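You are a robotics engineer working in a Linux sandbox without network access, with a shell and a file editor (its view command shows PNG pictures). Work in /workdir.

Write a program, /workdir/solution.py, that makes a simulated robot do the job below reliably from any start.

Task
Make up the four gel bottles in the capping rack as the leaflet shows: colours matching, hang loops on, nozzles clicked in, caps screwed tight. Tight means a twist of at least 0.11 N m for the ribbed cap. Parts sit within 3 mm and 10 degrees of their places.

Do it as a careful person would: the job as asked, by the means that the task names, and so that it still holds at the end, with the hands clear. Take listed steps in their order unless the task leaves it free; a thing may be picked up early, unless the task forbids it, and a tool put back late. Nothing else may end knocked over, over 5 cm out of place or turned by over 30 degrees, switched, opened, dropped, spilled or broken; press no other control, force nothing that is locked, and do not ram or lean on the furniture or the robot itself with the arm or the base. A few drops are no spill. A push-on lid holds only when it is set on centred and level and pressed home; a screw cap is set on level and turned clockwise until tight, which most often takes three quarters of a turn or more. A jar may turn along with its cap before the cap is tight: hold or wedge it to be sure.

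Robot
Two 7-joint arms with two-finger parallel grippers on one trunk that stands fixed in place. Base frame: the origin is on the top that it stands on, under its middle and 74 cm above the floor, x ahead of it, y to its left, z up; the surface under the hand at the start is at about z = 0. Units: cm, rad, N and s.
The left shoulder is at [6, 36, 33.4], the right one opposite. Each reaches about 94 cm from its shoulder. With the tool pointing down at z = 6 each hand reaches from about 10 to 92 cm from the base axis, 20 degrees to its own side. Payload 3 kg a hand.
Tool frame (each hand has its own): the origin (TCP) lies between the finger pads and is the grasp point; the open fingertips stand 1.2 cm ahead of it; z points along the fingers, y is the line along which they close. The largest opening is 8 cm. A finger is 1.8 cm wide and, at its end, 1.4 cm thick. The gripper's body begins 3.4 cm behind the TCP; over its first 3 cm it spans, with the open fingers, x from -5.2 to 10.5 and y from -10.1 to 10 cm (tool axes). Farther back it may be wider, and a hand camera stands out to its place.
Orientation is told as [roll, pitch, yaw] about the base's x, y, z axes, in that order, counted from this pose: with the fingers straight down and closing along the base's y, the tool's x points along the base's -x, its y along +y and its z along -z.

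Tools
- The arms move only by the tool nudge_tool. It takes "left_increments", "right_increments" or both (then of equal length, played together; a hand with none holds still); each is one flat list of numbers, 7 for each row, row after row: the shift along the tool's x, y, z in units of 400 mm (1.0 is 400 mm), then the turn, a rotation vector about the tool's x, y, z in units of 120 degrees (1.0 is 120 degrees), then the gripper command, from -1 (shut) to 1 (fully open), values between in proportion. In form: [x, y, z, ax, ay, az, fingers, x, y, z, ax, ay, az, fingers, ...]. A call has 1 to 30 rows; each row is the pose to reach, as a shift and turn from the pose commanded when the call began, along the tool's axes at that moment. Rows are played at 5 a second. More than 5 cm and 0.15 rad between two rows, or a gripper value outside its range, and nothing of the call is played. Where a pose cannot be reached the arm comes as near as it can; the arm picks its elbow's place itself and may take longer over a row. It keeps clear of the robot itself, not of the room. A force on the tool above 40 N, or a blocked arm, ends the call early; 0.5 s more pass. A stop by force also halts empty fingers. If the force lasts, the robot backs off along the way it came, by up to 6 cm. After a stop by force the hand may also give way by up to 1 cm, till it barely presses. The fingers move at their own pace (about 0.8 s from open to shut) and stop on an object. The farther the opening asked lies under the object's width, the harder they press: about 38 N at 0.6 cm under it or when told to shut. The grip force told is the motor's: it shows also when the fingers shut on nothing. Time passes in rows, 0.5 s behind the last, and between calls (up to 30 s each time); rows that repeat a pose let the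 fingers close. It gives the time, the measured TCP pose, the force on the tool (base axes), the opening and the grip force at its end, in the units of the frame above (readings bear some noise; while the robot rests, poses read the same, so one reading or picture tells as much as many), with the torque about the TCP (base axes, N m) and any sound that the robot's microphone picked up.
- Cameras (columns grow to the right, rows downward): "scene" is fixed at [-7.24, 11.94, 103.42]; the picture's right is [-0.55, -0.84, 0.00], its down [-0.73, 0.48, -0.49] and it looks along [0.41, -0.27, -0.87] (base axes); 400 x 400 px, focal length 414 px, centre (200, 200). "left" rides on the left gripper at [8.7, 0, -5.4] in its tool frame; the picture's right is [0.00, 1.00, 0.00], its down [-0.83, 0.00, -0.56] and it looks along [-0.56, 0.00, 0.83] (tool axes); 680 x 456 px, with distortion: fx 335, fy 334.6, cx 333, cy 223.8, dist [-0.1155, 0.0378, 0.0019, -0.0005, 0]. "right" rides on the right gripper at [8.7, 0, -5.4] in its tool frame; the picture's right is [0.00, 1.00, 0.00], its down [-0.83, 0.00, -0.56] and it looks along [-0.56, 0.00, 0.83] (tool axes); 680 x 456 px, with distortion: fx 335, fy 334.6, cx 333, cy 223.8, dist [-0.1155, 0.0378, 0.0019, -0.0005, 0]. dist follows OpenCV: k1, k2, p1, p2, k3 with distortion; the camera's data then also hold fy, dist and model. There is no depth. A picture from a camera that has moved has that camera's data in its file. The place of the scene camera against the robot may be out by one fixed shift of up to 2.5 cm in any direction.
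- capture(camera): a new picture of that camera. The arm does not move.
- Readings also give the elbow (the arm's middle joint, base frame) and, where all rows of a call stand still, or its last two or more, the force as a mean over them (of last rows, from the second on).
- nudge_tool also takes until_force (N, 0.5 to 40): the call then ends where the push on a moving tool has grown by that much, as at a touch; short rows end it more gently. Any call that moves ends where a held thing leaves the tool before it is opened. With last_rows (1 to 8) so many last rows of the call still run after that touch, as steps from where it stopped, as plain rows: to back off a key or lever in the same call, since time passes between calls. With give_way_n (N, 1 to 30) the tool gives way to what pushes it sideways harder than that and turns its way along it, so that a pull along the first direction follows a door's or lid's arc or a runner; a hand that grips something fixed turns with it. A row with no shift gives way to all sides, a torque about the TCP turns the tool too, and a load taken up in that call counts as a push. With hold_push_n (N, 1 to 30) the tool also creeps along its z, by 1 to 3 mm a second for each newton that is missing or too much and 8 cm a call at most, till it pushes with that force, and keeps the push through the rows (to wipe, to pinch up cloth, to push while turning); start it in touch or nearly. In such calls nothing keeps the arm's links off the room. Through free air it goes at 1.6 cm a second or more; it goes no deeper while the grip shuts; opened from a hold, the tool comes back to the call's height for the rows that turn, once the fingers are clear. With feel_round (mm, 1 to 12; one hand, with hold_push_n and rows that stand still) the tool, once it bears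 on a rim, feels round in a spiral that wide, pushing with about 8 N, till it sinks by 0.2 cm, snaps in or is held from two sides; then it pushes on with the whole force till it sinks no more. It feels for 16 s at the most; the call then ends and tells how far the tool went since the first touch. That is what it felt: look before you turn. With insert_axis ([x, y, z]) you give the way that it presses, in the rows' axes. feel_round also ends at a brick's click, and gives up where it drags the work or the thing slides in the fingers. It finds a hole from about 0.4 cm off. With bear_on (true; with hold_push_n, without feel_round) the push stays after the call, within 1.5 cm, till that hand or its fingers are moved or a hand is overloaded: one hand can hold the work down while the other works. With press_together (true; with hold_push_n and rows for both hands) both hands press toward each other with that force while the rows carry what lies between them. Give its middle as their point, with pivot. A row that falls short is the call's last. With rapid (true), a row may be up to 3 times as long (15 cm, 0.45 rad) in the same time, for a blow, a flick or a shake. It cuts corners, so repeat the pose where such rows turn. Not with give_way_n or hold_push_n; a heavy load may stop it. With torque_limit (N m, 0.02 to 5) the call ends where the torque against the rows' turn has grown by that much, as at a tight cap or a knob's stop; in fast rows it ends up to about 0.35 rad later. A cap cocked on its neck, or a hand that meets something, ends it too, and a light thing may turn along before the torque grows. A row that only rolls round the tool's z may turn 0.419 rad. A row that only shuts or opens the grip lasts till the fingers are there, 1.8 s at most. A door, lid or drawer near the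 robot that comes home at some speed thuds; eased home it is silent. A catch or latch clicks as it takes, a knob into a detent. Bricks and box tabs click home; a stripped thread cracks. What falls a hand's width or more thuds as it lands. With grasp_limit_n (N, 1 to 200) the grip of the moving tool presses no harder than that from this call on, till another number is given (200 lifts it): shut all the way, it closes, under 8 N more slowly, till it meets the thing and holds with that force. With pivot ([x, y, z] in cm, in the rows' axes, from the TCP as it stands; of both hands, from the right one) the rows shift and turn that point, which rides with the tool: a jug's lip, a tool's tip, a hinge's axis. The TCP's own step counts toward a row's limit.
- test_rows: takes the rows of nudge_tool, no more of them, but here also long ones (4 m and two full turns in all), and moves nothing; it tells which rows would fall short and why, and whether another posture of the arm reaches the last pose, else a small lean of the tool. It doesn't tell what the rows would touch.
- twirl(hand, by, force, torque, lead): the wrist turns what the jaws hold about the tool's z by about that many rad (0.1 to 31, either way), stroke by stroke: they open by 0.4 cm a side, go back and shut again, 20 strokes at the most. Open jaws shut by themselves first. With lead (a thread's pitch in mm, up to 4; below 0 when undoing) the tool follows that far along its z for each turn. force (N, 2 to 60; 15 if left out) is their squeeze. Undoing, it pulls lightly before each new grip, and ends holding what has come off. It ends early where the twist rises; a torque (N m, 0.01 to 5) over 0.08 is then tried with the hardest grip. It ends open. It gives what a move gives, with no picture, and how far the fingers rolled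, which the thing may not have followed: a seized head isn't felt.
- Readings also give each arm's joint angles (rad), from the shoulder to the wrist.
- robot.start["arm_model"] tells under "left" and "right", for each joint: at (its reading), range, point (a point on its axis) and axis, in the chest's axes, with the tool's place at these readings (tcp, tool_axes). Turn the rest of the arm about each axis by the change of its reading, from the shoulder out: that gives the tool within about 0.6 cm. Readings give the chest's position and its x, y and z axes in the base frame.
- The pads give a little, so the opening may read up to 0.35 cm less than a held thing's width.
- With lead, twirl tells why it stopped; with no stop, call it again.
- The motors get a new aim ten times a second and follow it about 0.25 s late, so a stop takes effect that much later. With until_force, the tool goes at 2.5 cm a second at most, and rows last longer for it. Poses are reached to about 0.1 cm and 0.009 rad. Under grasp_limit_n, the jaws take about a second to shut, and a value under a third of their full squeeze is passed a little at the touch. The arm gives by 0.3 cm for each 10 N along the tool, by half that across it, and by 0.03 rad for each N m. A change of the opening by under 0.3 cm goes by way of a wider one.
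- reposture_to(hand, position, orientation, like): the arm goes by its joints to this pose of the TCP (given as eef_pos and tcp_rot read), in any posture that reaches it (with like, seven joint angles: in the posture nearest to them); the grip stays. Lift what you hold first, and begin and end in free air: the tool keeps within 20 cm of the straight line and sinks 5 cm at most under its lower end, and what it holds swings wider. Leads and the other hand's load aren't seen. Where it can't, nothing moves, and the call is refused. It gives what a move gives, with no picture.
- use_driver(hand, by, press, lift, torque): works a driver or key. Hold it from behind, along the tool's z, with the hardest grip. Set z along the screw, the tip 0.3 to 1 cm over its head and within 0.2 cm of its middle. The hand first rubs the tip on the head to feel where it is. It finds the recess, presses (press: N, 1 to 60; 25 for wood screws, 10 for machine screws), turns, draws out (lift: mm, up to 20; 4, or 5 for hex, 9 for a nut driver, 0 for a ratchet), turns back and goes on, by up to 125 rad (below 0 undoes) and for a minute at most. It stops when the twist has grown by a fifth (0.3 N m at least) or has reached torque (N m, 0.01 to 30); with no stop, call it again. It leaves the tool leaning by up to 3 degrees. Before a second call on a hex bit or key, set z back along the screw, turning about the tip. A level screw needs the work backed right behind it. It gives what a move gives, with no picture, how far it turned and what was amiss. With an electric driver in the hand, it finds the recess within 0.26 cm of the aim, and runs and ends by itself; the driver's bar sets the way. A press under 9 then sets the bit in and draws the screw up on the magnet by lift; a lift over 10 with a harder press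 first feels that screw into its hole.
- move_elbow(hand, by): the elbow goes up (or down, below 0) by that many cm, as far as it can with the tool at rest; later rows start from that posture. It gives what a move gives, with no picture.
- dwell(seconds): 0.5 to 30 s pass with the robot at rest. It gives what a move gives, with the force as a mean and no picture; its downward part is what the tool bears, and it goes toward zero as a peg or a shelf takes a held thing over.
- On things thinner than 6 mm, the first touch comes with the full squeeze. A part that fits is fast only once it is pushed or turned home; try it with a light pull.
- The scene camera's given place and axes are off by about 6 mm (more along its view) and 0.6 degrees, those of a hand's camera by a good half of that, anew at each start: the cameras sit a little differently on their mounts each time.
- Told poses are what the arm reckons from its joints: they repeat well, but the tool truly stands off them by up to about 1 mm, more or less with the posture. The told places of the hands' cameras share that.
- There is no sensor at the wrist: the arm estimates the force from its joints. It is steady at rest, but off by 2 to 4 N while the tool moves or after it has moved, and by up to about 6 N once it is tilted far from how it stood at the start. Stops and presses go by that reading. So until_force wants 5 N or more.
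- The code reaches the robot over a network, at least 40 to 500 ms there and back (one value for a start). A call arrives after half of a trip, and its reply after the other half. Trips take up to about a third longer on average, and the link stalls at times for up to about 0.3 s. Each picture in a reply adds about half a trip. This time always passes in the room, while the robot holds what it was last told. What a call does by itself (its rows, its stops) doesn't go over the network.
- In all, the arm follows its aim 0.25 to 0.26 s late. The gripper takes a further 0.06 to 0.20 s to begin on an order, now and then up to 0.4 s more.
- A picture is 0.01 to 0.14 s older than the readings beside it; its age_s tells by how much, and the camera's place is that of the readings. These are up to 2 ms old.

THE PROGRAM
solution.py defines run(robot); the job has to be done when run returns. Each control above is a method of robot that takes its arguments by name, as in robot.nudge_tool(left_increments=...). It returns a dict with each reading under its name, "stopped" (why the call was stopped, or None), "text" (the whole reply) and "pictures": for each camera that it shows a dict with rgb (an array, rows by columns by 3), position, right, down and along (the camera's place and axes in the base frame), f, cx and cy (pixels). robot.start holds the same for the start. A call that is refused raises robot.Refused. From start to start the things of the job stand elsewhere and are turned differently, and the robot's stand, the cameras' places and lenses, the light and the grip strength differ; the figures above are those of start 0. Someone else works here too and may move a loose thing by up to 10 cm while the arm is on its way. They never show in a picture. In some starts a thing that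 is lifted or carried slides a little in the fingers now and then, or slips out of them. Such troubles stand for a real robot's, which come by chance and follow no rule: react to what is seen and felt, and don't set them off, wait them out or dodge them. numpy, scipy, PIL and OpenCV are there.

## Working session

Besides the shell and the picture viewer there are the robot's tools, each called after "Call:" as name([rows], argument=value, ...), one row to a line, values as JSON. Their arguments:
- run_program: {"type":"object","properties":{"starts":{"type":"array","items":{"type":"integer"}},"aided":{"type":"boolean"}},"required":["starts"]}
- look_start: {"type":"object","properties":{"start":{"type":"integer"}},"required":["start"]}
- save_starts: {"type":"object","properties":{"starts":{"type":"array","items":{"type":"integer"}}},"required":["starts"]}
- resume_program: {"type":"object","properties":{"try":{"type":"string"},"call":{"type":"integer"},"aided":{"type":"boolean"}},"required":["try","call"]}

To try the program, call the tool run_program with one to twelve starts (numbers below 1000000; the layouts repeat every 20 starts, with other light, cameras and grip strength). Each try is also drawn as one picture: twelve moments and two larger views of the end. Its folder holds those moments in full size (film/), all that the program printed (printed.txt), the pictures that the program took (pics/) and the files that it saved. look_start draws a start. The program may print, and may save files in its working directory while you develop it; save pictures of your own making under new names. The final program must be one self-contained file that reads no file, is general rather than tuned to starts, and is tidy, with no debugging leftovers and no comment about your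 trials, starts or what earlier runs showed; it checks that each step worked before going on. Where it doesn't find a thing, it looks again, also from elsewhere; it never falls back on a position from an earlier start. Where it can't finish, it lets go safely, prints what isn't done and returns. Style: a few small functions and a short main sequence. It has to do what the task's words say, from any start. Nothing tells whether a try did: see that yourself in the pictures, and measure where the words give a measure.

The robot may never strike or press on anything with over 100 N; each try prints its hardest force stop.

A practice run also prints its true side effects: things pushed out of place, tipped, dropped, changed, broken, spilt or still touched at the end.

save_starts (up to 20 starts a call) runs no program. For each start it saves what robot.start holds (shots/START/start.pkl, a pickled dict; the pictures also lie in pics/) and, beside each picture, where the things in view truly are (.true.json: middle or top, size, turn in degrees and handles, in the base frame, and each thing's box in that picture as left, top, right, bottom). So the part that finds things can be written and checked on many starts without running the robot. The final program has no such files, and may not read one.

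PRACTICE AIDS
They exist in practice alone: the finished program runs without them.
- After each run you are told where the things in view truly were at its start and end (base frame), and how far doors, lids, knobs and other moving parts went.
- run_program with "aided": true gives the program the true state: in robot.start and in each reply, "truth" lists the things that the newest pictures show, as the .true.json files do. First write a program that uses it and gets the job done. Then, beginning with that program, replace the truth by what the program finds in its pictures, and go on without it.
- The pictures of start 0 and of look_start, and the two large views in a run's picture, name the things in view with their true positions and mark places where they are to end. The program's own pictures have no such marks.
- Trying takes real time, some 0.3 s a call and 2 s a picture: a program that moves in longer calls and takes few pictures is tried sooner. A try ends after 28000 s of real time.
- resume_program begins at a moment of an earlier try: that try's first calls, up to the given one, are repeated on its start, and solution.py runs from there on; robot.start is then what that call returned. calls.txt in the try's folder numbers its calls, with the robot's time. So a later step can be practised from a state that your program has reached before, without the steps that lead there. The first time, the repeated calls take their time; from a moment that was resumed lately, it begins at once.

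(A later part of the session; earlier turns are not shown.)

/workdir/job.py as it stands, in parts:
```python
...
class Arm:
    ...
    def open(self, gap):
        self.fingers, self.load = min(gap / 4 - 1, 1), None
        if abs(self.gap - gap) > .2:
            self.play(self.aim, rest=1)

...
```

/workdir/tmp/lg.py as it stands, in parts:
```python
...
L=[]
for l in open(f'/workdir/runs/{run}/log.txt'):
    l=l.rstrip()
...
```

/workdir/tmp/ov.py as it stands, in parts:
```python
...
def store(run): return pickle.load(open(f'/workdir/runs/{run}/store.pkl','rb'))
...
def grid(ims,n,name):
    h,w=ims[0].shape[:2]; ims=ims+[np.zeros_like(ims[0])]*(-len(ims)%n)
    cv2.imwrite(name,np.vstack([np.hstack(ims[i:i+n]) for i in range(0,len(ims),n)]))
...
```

Call:
run_program(starts=[1,5,6,10,12,14], aided=true)

```text
start 1: the program ran to its end; ended at 1189 s after 592 calls; force stops 2, the hardest at 41 N; side effects: none; picture: runs/030_start1/film.png
truly, at the start (base frame, cm): open mint bottle middle [35.9, 34.8, 4.0], turned -16.0 degrees; hang loop middle [30.7, -29.1, 1.6], turned 0.0 degrees; open lemon bottle middle [22.2, 11.2, 4.0], turned -94.0 degrees; hang loop middle [37.2, -29.1, 1.6], turned 0.0 degrees; open rose bottle middle [23.5, 27.5, 4.0], turned 129.0 degrees; hang loop middle [36.2, -22.1, 1.6], turned 0.0 degrees; open lavender bottle middle [31.1, 18.9, 4.0], turned 84.0 degrees; hang loop middle [29.7, -22.1, 1.6], turned 0.0 degrees; dropper nozzle middle [23.0, 6.0, 1.6], turned -3.0 degrees; ribbed cap middle [21.4, -15.7, 2.1], turned 38.0 degrees; dropper nozzle middle [44.7, 31.2, 1.6], turned -71.0 degrees; ribbed cap middle [21.2, -31.8, 2.1], turned 150.0 degrees; dropper nozzle middle [39.1, -5.7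, 1.6], turned -89.0 degrees; ribbed cap middle [48.7, -21.0, 2.1], turned -151.0 degrees; dropper nozzle middle [37.3, 17.7, 1.6], turned 121.0 degrees; ribbed cap middle [48.4, -5.5, 2.1], turned 152.0 degrees
truly, at the end (base frame, cm): open mint bottle middle [28.3, 8.6, 4.5], turned 94.0 degrees; hang loop middle [31.1, 8.4, 6.1], turned 4.0 degrees; open lemon bottle middle [30.4, 1.7, 4.8], turned -87.0 degrees; hang loop middle [31.2, 1.8, 6.8], turned 5.0 degrees; open rose bottle middle [30.4, -6.0, 4.8], turned -90.0 degrees; hang loop middle [33.0, -8.9, 3.4], turned -66.0 degrees; open lavender bottle middle [30.4, -11.5, 4.8], turned 89.0 degrees; hang loop middle [30.8, -17.6, 0.8], turned 13.0 degrees; dropper nozzle middle [23.0, 6.0, 1.6], turned -3.0 degrees; ribbed cap middle [42.0, 4.5, 2.1], turned 82.0 degrees; dropper nozzle middle [44.7, 31.2, 1.6], turned -71.0 degrees; ribbed cap middle [21.2, -31.8, 2.1], turned 150.0 degrees; dropper nozzle middle [39.1, -5.7, 1.6], turned -89.0 degrees; ribbed cap middle [48.7, -21.0, 2.1], turned -151.0 degrees; dropper nozzle middle [37.3, 17.7, 1.6], turned 121.0 degrees; ribbed cap middle [48.4, -5.5, 2.1], turned 152.0 degrees
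DROP #75 green bottle 1 -> ([0.5, 1.3, 6.6], 0)
DROP #92 pink bottle 1 -> ([0.5, 14.5, 6.6], 0)
DROP #112 pink hang loop 6 -> ([2.6, -4.0, 3.4], 180)
Trouble with the green hang loop: stopped in row 5 (left hand): the force on the tool passed its limit at 41 N (the readings are from after the stop); the commanded pose is now the measured one
Trouble with the green hang loop: stopped in row 1 (right hand): the force on the tool passed its limit at 41 N (the readings are from after the stop); the commanded pose is now the measured one
Trouble with the green hang loop: the right arm fell short of [31.6  8.4 10.6]
Trouble with the green hang loop: the green hang loop has tipped in the fingers
DROP #460 purple hang loop 3 -> ([2.6, 2.6, 3.4], 180)
Giving up: no part of this step can be reached
Not done: pink hang loop, purple hang loop, green nozzle, yellow nozzle, pink nozzle, purple nozzle, green cap, yellow cap, pink cap, purple cap

start 5: the program ran to its end; ended at 249 s after 129 calls; force stops 0; side effects: none; picture: runs/030_start5/film.png
truly, at the start (base frame, cm): open mint bottle middle [46.8, 0.4, 4.0], turned -75.0 degrees; hang loop middle [30.7, -34.1, 1.6], turned 0.0 degrees; open lemon bottle middle [19.1, 15.1, 4.0], turned -121.0 degrees; hang loop middle [37.2, -34.1, 1.6], turned 0.0 degrees; open rose bottle middle [40.2, 0.2, 4.0], turned -134.0 degrees; hang loop middle [36.2, -27.1, 1.6], turned 0.0 degrees; open lavender bottle middle [32.3, 25.5, 4.0], turned 140.0 degrees; hang loop middle [29.7, -27.1, 1.6], turned 0.0 degrees; dropper nozzle middle [21.5, 6.7, 1.6], turned 120.0 degrees; ribbed cap middle [23.2, -1.3, 2.1], turned -9.0 degrees; dropper nozzle middle [48.8, -26.1, 1.6], turned -148.0 degrees; ribbed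 cap middle [36.9, 10.8, 2.1], turned 40.0 degrees; dropper nozzle middle [22.6, 22.5, 1.6], turned -176.0 degrees; ribbed cap middle [46.5, -15.2, 2.1], turned 131.0 degrees; dropper nozzle middle [31.7, 30.3, 1.6], turned 36.0 degrees; ribbed cap middle [49.7, 12.9, 2.1], turned -68.0 degrees
truly, at the end (base frame, cm): open mint bottle middle [30.4, 3.3, 4.8], turned -87.0 degrees; hang loop middle [30.7, -34.1, 1.6], turned 0.0 degrees; open lemon bottle middle [27.8, 0.8, 6.6], turned -91.0 degrees; hang loop middle [37.2, -34.1, 1.6], turned 0.0 degrees; open rose bottle middle [30.4, -9.9, 4.8], turned 88.0 degrees; hang loop middle [36.2, -27.1, 1.6], turned 0.0 degrees; open lavender bottle middle [30.4, -16.5, 4.8], turned 90.0 degrees; hang loop middle [29.7, -27.1, 1.6], turned 0.0 degrees; dropper nozzle middle [21.5, 6.7, 1.6], turned 120.0 degrees; ribbed cap middle [23.2, -1.3, 2.1], turned -9.0 degrees; dropper nozzle middle [48.8, -26.1, 1.6], turned -148.0 degrees; ribbed cap middle [36.9, 10.8, 2.1], turned 40.0 degrees; dropper nozzle middle [22.6, 22.5, 1.6], turned -176.0 degrees; ribbed cap middle [46.5, -15.2, 2.1], turned 131.0 degrees; dropper nozzle middle [31.7, 30.3, 1.6], turned 36.0 degrees; ribbed cap middle [49.7, 12.9, 2.1], turned -68.0 degrees
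DROP #101 yellow bottle 5 -> ([-2.6, 4.1, 6.6], 0)
Giving up: no part of this step can be reached
Not done: yellow bottle, green hang loop, yellow hang loop, pink hang loop, purple hang loop, green nozzle, yellow nozzle, pink nozzle, purple nozzle, green cap, yellow cap, pink cap, purple cap

start 6: the program ran to its end; ended at 743 s after 361 calls; force stops 1, the hardest at 40 N; side effects: none; picture: runs/030_start6/film.png
truly, at the start (base frame, cm): hang loop middle [30.7, -24.1, 1.6], turned 0.0 degrees; open lemon bottle middle [23.5, 20.6, 4.0], turned -79.0 degrees; hang loop middle [37.2, -24.1, 1.6], turned 0.0 degrees; open rose bottle middle [40.4, 27.9, 4.0], turned -165.0 degrees; hang loop middle [36.2, -17.1, 1.6], turned 0.0 degrees; open lavender bottle middle [27.7, 38.9, 4.0], turned -108.0 degrees; hang loop middle [29.7, -17.1, 1.6], turned 0.0 degrees; dropper nozzle middle [39.2, -27.4, 1.6], turned -163.0 degrees; ribbed cap middle [23.7, -28.5, 2.1], turned -119.0 degrees; dropper nozzle middle [46.4, 21.7, 1.6], turned -67.0 degrees; ribbed cap middle [23.4, -10.5, 2.1], turned -149.0 degrees; dropper nozzle middle [35.9, 19.7, 1.6], turned 121.0 degrees; ribbed cap middle [51.2, 6.4, 2.1], turned -27.0 degrees; dropper nozzle middle [51.8, -4.1, 1.6], turned 44.0 degrees; ribbed cap middle [48.9, -8.5, 2.1], turned 45.0 degrees; bottling leaflet middle [63.9, 3.4, 13.3], turned -90.0 degrees
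truly, at the end (base frame, cm): open mint bottle middle [30.5, 13.3, 4.8], turned 89.0 degrees; hang loop middle [30.7, -24.1, 1.6], turned 0.0 degrees; open lemon bottle middle [27.6, 11.3, 6.6], turned -84.0 degrees; hang loop middle [37.2, -24.1, 1.6], turned 0.0 degrees; open rose bottle middle [30.4, 0.1, 4.8], turned 89.0 degrees; hang loop middle [36.2, -17.1, 1.6], turned 0.0 degrees; open lavender bottle middle [30.4, -6.6, 4.8], turned -90.0 degrees; hang loop middle [29.7, -17.1, 1.6], turned 0.0 degrees; dropper nozzle middle [39.2, -27.4, 1.6], turned -163.0 degrees; ribbed cap middle [23.7, -28.5, 2.1], turned -119.0 degrees; dropper nozzle middle [46.4, 21.7, 1.6], turned -67.0 degrees; ribbed cap middle [23.4, -10.5, 2.1], turned -149.0 degrees; dropper nozzle middle [35.9, 19.7, 1.6], turned 121.0 degrees; ribbed cap middle [51.2, 6.4, 2.1], turned -27.0 degrees; dropper nozzle middle [51.8, -4.1, 1.6], turned 44.0 degrees; ribbed cap middle [48.9, -8.5, 2.1], turned 45.0 degrees
DROP #43 green bottle 7 -> ([-6.6, 1.0, 4.0], 0)
DROP #72 yellow bottle 5 -> ([-2.3, 4.9, 6.6], 0)
Trouble with the green bottle: the right arm fell short of [30.3 13.2  9. ]
Trouble with the green bottle: stopped in row 4 (left hand): the force on the tool passed its limit at 40 N (the readings are from after the stop); the commanded pose is now the measured one
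Giving up: no part of this step can be reached
Not done: yellow bottle, green hang loop, yellow hang loop, pink hang loop, purple hang loop, green nozzle, yellow nozzle, pink nozzle, purple nozzle, green cap, yellow cap, pink cap, purple cap

start 10: the program ran to its end; ended at 390 s after 180 calls; force stops 0; side effects: none; picture: runs/030_start10/film.png
truly, at the start (base frame, cm): open mint bottle middle [35.8, 15.2, 4.0], turned -1.0 degrees; hang loop middle [30.7, -29.1, 1.6], turned 0.0 degrees; open lemon bottle middle [24.4, 33.3, 4.0], turned 45.0 degrees; hang loop middle [37.2, -29.1, 1.6], turned 0.0 degrees; open rose bottle middle [21.7, -5.2, 4.0], turned 14.0 degrees; hang loop middle [36.2, -22.1, 1.6], turned 0.0 degrees; open lavender bottle middle [41.7, 31.3, 4.0], turned -79.0 degrees; hang loop middle [29.7, -22.1, 1.6], turned 0.0 degrees; dropper nozzle middle [50.7, 15.3, 1.6], turned -129.0 degrees; ribbed cap middle [46.7, -21.5, 2.1], turned -108.0 degrees; dropper nozzle middle [20.9, 25.3, 1.6], turned 51.0 degrees; ribbed cap middle [30.5, 19.8, 2.1], turned 129.0 degrees; dropper nozzle middle [41.1, -22.6, 1.6], turned -47.0 degrees; ribbed cap middle [45.3, -5.9, 2.1], turned 2.0 degrees; dropper nozzle middle [23.3, -9.6, 1.6], turned -95.0 degrees; ribbed cap middle [22.2, 15.4, 2.1], turned 96.0 degrees
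truly, at the end (base frame, cm): open mint bottle middle [33.0, 11.7, 6.6], turned 90.0 degrees; hang loop middle [30.7, -29.1, 1.6], turned 0.0 degrees; open lemon bottle middle [30.4, 1.8, 4.8], turned 89.0 degrees; hang loop middle [37.2, -29.1, 1.6], turned 0.0 degrees; open rose bottle middle [33.1, -4.6, 4.5], turned -80.0 degrees; hang loop middle [36.2, -22.1, 1.6], turned 0.0 degrees; open lavender bottle middle [30.3, -11.5, 4.8], turned -90.0 degrees; hang loop middle [29.7, -22.1, 1.6], turned 0.0 degrees; dropper nozzle middle [50.7, 15.3, 1.6], turned -129.0 degrees; ribbed cap middle [46.7, -21.5, 2.1], turned -108.0 degrees; dropper nozzle middle [20.9, 25.3, 1.6], turned 51.0 degrees; ribbed cap middle [30.5, 19.8, 2.1], turned 129.0 degrees; dropper nozzle middle [41.1, -22.6, 1.6], turned -47.0 degrees; ribbed cap middle [45.3, -5.9, 2.1], turned 2.0 degrees; dropper nozzle middle [23.3, -9.6, 1.6], turned -95.0 degrees; ribbed cap middle [22.2, 15.4, 2.1], turned 96.0 degrees
DROP #42 pink bottle 1 -> ([2.6, 0.3, 4.5], 90)
DROP #62 green bottle 4 -> ([2.7, 3.4, 6.6], 0)
Giving up: no part of this step can be reached
Not done: green bottle, green hang loop, yellow hang loop, pink hang loop, purple hang loop, green nozzle, yellow nozzle, pink nozzle, purple nozzle, green cap, yellow cap, pink cap, purple cap

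start 12: the program ran to its end; ended at 445 s after 289 calls; force stops 0; side effects: none; picture: runs/030_start12/film.png
truly, at the start (base frame, cm): open mint bottle middle [41.0, 30.8, 4.0], turned -40.0 degrees; hang loop middle [25.7, -29.1, 1.6], turned 0.0 degrees; open lemon bottle middle [40.2, 4.0, 4.0], turned -153.0 degrees; hang loop middle [32.2, -29.1, 1.6], turned 0.0 degrees; open rose bottle middle [17.4, 10.7, 4.0], turned 65.0 degrees; hang loop middle [31.2, -22.1, 1.6], turned 0.0 degrees; open lavender bottle middle [24.5, 30.0, 4.0], turned -87.0 degrees; hang loop middle [24.7, -22.1, 1.6], turned 0.0 degrees; dropper nozzle middle [42.6, -30.7, 1.6], turned -7.0 degrees; ribbed cap middle [45.8, -0.1, 2.1], turned -134.0 degrees; dropper nozzle middle [31.6, -1.5, 1.6], turned -104.0 degrees; ribbed cap middle [42.4, 12.3, 2.1], turned 123.0 degrees; dropper nozzle middle [29.5, 19.8, 1.6], turned 38.0 degrees; ribbed cap middle [32.6, 5.5, 2.1], turned 143.0 degrees; bottling leaflet middle [59.7, -0.9, 13.3], turned -91.0 degrees; black work mat middle [30.9, -1.6, 1.0], turned -90.0 degrees
truly, at the end (base frame, cm): open mint bottle middle [26.2, 9.6, 6.6], turned -90.0 degrees; hang loop middle [25.7, -29.1, 1.6], turned 0.0 degrees; open lemon bottle middle [19.6, 0.9, 2.8], turned -135.0 degrees; hang loop middle [32.2, -29.1, 1.6], turned 0.0 degrees; open rose bottle middle [28.9, -5.7, 4.5], turned 74.0 degrees; hang loop middle [31.2, -22.1, 1.6], turned 0.0 degrees; open lavender bottle middle [25.4, -11.6, 4.7], turned 88.0 degrees; hang loop middle [24.7, -22.1, 1.6], turned 0.0 degrees; dropper nozzle middle [42.6, -30.7, 1.6], turned -7.0 degrees; ribbed cap middle [45.8, -0.1, 2.1], turned -134.0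 degrees; dropper nozzle middle [31.6, -1.5, 1.6], turned -104.0 degrees; ribbed cap middle [42.4, 12.3, 2.1], turned 123.0 degrees; dropper nozzle middle [14.1, -1.9, 1.6], turned 92.0 degrees; ribbed cap middle [17.3, -1.3, 2.4], turned 140.0 degrees; dropper nozzle middle [29.5, 19.8, 1.6], turned 38.0 degrees; ribbed cap middle [32.6, 5.5, 2.1], turned 143.0 degrees
DROP #45 yellow bottle 1 -> ([-5.8, -0.8, 2.8], 115)
DROP #74 green bottle 2 -> ([0.8, 1.3, 6.6], 0)
Trouble with the pink bottle: stopped in row 5 (left hand): the held thing left the tool; the commanded pose is now the measured one
DROP #106 pink bottle 1 -> ([0.8, 14.5, 6.6], 0)
DROP #123 purple bottle 0 -> ([0.8, 21.1, 6.6], 0)
Giving up: not every bottle is in its place
Not done: yellow bottle, green hang loop, yellow hang loop, pink hang loop, purple hang loop, green nozzle, yellow nozzle, pink nozzle, purple nozzle, green cap, yellow cap, pink cap, purple cap

start 14: the program ran to its end; ended at 2198 s after 936 calls; force stops 0; side effects: none; picture: runs/030_start14/film.png
truly, at the start (base frame, cm): open mint bottle middle [48.0, 5.4, 4.0], turned -44.0 degrees; hang loop middle [30.7, -24.1, 1.6], turned 0.0 degrees; open lemon bottle middle [50.6, 24.8, 4.0], turned 32.0 degrees; hang loop middle [37.2, -24.1, 1.6], turned 0.0 degrees; open rose bottle middle [29.2, 38.7, 4.0], turned -92.0 degrees; hang loop middle [36.2, -17.1, 1.6], turned 0.0 degrees; open lavender bottle middle [20.9, 7.7, 4.0], turned -168.0 degrees; hang loop middle [29.7, -17.1, 1.6], turned 0.0 degrees; ribbed cap middle [50.6, -4.3, 2.1], turned 133.0 degrees; dropper nozzle middle [45.5, -10.5, 1.6], turned -9.0 degrees; ribbed cap middle [40.3, -28.6, 2.1], turned -154.0 degrees; dropper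 nozzle middle [47.1, -14.2, 1.6], turned -30.0 degrees; ribbed cap middle [33.5, -30.2, 2.1], turned -57.0 degrees; dropper nozzle middle [48.5, 12.5, 1.6], turned 86.0 degrees; ribbed cap middle [47.9, 18.8, 2.1], turned -63.0 degrees; bottling leaflet middle [64.7, 0.0, 13.3], turned -89.0 degrees
truly, at the end (base frame, cm): open mint bottle middle [33.0, 12.7, 6.6], turned -91.0 degrees; hang loop middle [30.7, -24.1, 1.6], turned 0.0 degrees; open lemon bottle middle [30.4, 7.5, 4.6], turned -90.0 degrees; hang loop middle [37.2, -24.1, 1.6], turned 0.0 degrees; open rose bottle middle [30.3, 0.2, 4.8], turned -90.0 degrees; hang loop middle [36.2, -17.1, 1.6], turned 0.0 degrees; open lavender bottle middle [30.4, -6.4, 4.8], turned 88.0 degrees; hang loop middle [29.7, -17.1, 1.6], turned 0.0 degrees; dropper nozzle middle [19.2, 12.4, 1.6], turned -76.0 degrees; ribbed cap middle [50.6, -4.3, 2.1], turned 133.0 degrees; dropper nozzle middle [45.5, -10.5, 1.6], turned -9.0 degrees; ribbed cap middle [40.3, -28.6, 2.1], turned -154.0 degrees; dropper nozzle middle [47.1, -14.2, 1.6], turned -30.0 degrees; ribbed cap middle [33.5, -30.2, 2.1], turned -57.0 degrees; dropper nozzle middle [48.5, 12.5, 1.6], turned 86.0 degrees; ribbed cap middle [47.9, 18.8, 2.1], turned -63.0 degrees
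DROP #43 green bottle 3 -> ([2.6, -1.2, 6.6], 0)
DROP #88 yellow bottle 3 -> ([2.7, 6.1, 6.6], 0)
Trouble with the purple bottle: the purple bottle does not go home
Trouble with the yellow bottle: the fingers met something on the way to the yellow bottle
Trouble with the yellow bottle: the fingers met something on the way to the yellow bottle
Trouble with the yellow bottle: the fingers met something on the way to the yellow bottle
Trouble with the yellow bottle: the fingers met something on the way to the yellow bottle
Trouble with the yellow bottle: the fingers met something on the way to the yellow bottle
Trouble with the yellow bottle: the fingers met something on the way to the yellow bottle
Trouble with the yellow bottle: the fingers met something on the way to the yellow bottle
Trouble with the yellow bottle: the yellow bottle does not look as expected
Trouble with the yellow bottle: the fingers met something on the way to the yellow bottle
Trouble with the yellow bottle: the yellow bottle does not look as expected
Giving up: no part of this step can be reached
Not done: green bottle, pink bottle, green hang loop, yellow hang loop, pink hang loop, purple hang loop, green nozzle, yellow nozzle, pink nozzle, purple nozzle, green cap, yellow cap, pink cap, purple cap
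```

```bash
cd /workdir; for r in 027_start11 024_start18 024_start8 026_start16; do echo "== $r"; awk '/left the tool/&&/STOP/&&/repost/{print substr($0,1,70); n=0; f=1} f&&/^(refine|update|examine|search|locate)/{print "    " substr($0,1,150); if(++n>=2) f=0}' runs/$r/log.txt; done
cat > tmp/drv.py <<'EOF'
from ov import *
import re
ims=[]
for run in sys.argv[1:]:
    st=[(n,d) for name,n,d in store(run) if name=='view']
    for l in open(f'/workdir/runs/{run}/log.txt'):
        m=re.match(r'DROP #(\d+) (.*?) ->',l)
        if m:
            for n,d in [x for x in st if x[0]>int(m[1])][1:2]:
                im=cv2.resize(d['pic']['rgb'][:,:,::-1],None,fx=.6,fy=.6,interpolation=cv2.INTER_AREA); cv2.putText(im,run[-7:]+' '+m[2],(3,14),0,.45,(255,255,0),1); ims.append(im)
grid(ims[:9],3,'a.png')
EOF
cd tmp; python3 drv.py 030_start1 030_start10 030_start12
```

```text
== 027_start11
  #299 t619.9 repost l [30.27, -16.38, 14.77] rot[0.003, 0.0, -2.208] 
    update (0.0s): purple cap [ 36.67 -24.35   1.78] yaw 114.9 zz 0.000 | true [36.2, -22.9, 1.8] yaw -154.0 tilt 89
    refine (0.0s): cap [ 36.37 -23.07   0.6 ] yaw 0.0 zz 1.000 share 0.43 | true [36.2, -22.9, 1.8] yaw -154.0 tilt 89
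== 024_start18
  #239 t424.3 repost r [29.29, 2.11, 15.26] rot[0.0, 0.0, 2.318] F[1.0
    refine (0.0s): nozzle [ 24.59 -13.11   0.6 ] yaw 0.0 zz 1.000 share 0.74 | true dropper nozzle [24.5, -13.2, 1.6] yaw 154.0 [1.5, 1.5, 2.0]
    refine (0.0s): cap [44.5  -2.21  0.6 ] yaw -0.0 zz 1.000 share 0.73 | true ribbed cap [44.4, -2.3, 2.1] yaw -13.0 [2.4, 2.4, 2.9]
== 024_start8
  #257 t457.8 repost r [32.34, 10.15, 14.46] rot[-0.005, 0.0, 2.314] F
    refine (0.0s): nozzle [34.56 18.47  0.6 ] yaw 0.0 zz 1.000 share 0.45 | true dropper nozzle [34.6, 18.5, 1.4] yaw -111.0 [1.5, 1.5, 2.0]
    refine (0.0s): nozzle [42.31  2.17  0.6 ] yaw 0.0 zz 1.000 share 0.59 | true dropper nozzle [42.3, 2.2, 1.6] yaw -102.0 [1.5, 1.5, 2.0]
  #340 t601.3 repost l [42.21, 2.29, 13.58] rot[-0.007, 0.149, 0.782] 
== 026_start16
  #220 t405.9 repost l [36.1, 15.02, 15.33] rot[0.009, -0.318, 2.665] 
    update (0.2s): green bottle [38.86 12.34  0.6 ] yaw -6.0 zz 1.000 | true [38.8, 12.5, 4.0] yaw -19.0 tilt 0
    refine (0.0s): bottle [38.81 12.45  0.6 ] yaw -21.2 zz 1.000 share 0.72 | true [38.8, 12.5, 4.0] yaw -19.0 tilt 0
```

View /workdir/tmp/a.png

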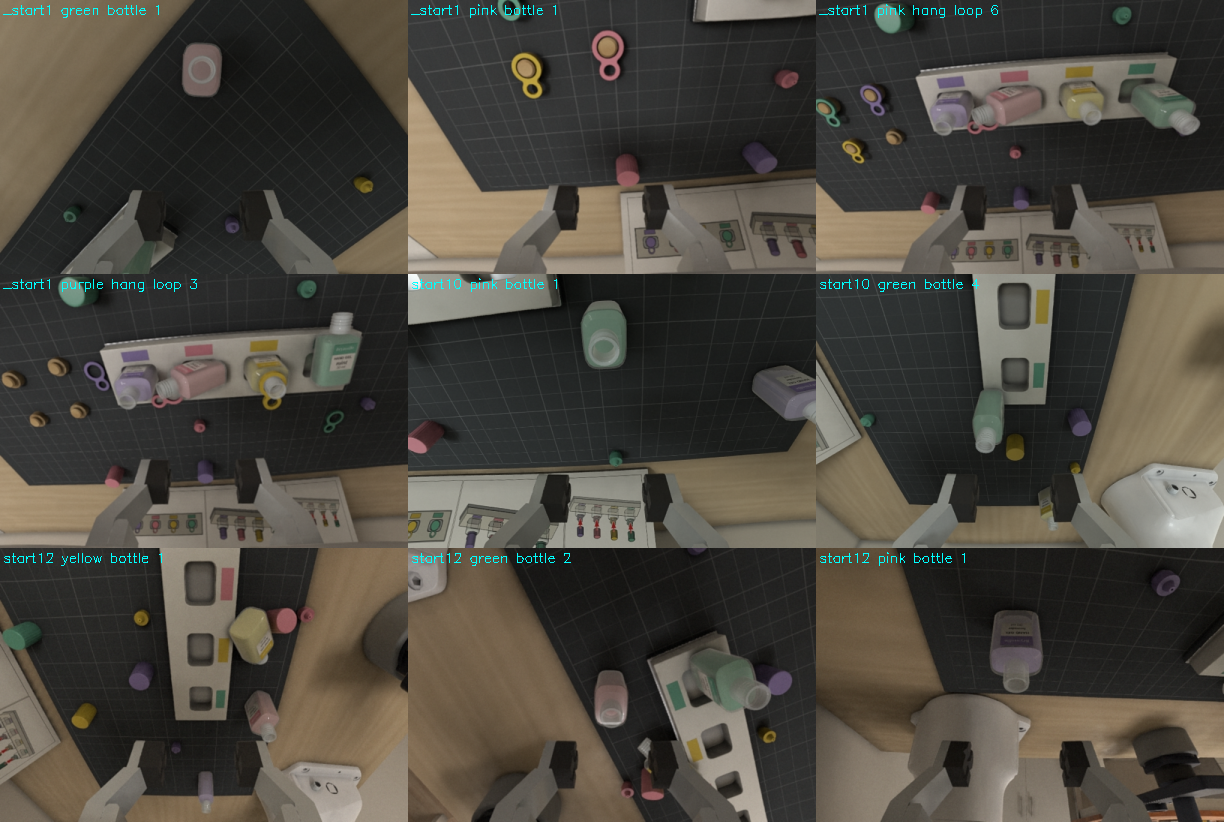

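```bash
cd /workdir; python3 - <<'EOF'
import glob,re,collections
T=collections.defaultdict(list)
for f in sorted(glob.glob('runs/027*/log.txt')+glob.glob('runs/030*/log.txt')):
    last=''
    for l in open(f):
        if l.startswith(('try_home','DROP','Trouble')): last=l
        m=re.match(r'seen_at_home.*?: (\w+) (.*?) (NO|-?\d\.\d\d)',l)
        if m:
            ok=last.startswith('try_home') and ' True ' in last
            T[m[2],ok].append(m[3])
for k,v in sorted(T.items()):
    n=v.count('NO'); x=sorted(float(a) for a in v if a!='NO')
    print(k,'NO:',n,x if len(x)<12 else (x[:4],x[len(x)//2],x[-1]))
EOF
grep -h -B1 -A0 "^refine.*loop.*6\.6 *\]" runs/027_start{2,4,8}/log.txt | grep refine | sed -E 's/.*yaw (-?[0-9.]+) zz.*share ([0-9.]+).*/\1:\2/' | tr '\n' ' '
```

```text
('bottle', False) NO: 32 [0.13, 0.23, 0.26, 0.28, 0.46]
('bottle', True) NO: 10 ([0.19, 0.22, 0.26, 0.28], 0.45, 0.59)
('cap', False) NO: 1 []
('cap', True) NO: 1 ([0.72, 0.72, 0.72, 0.74], 0.79, 0.86)
('hang loop', False) NO: 7 []
('hang loop', True) NO: 3 ([0.08, 0.34, 0.34, 0.35], 0.42, 0.55)
('nozzle', True) NO: 0 ([0.58, 0.59, 0.63, 0.7], 0.77, 0.84)
```

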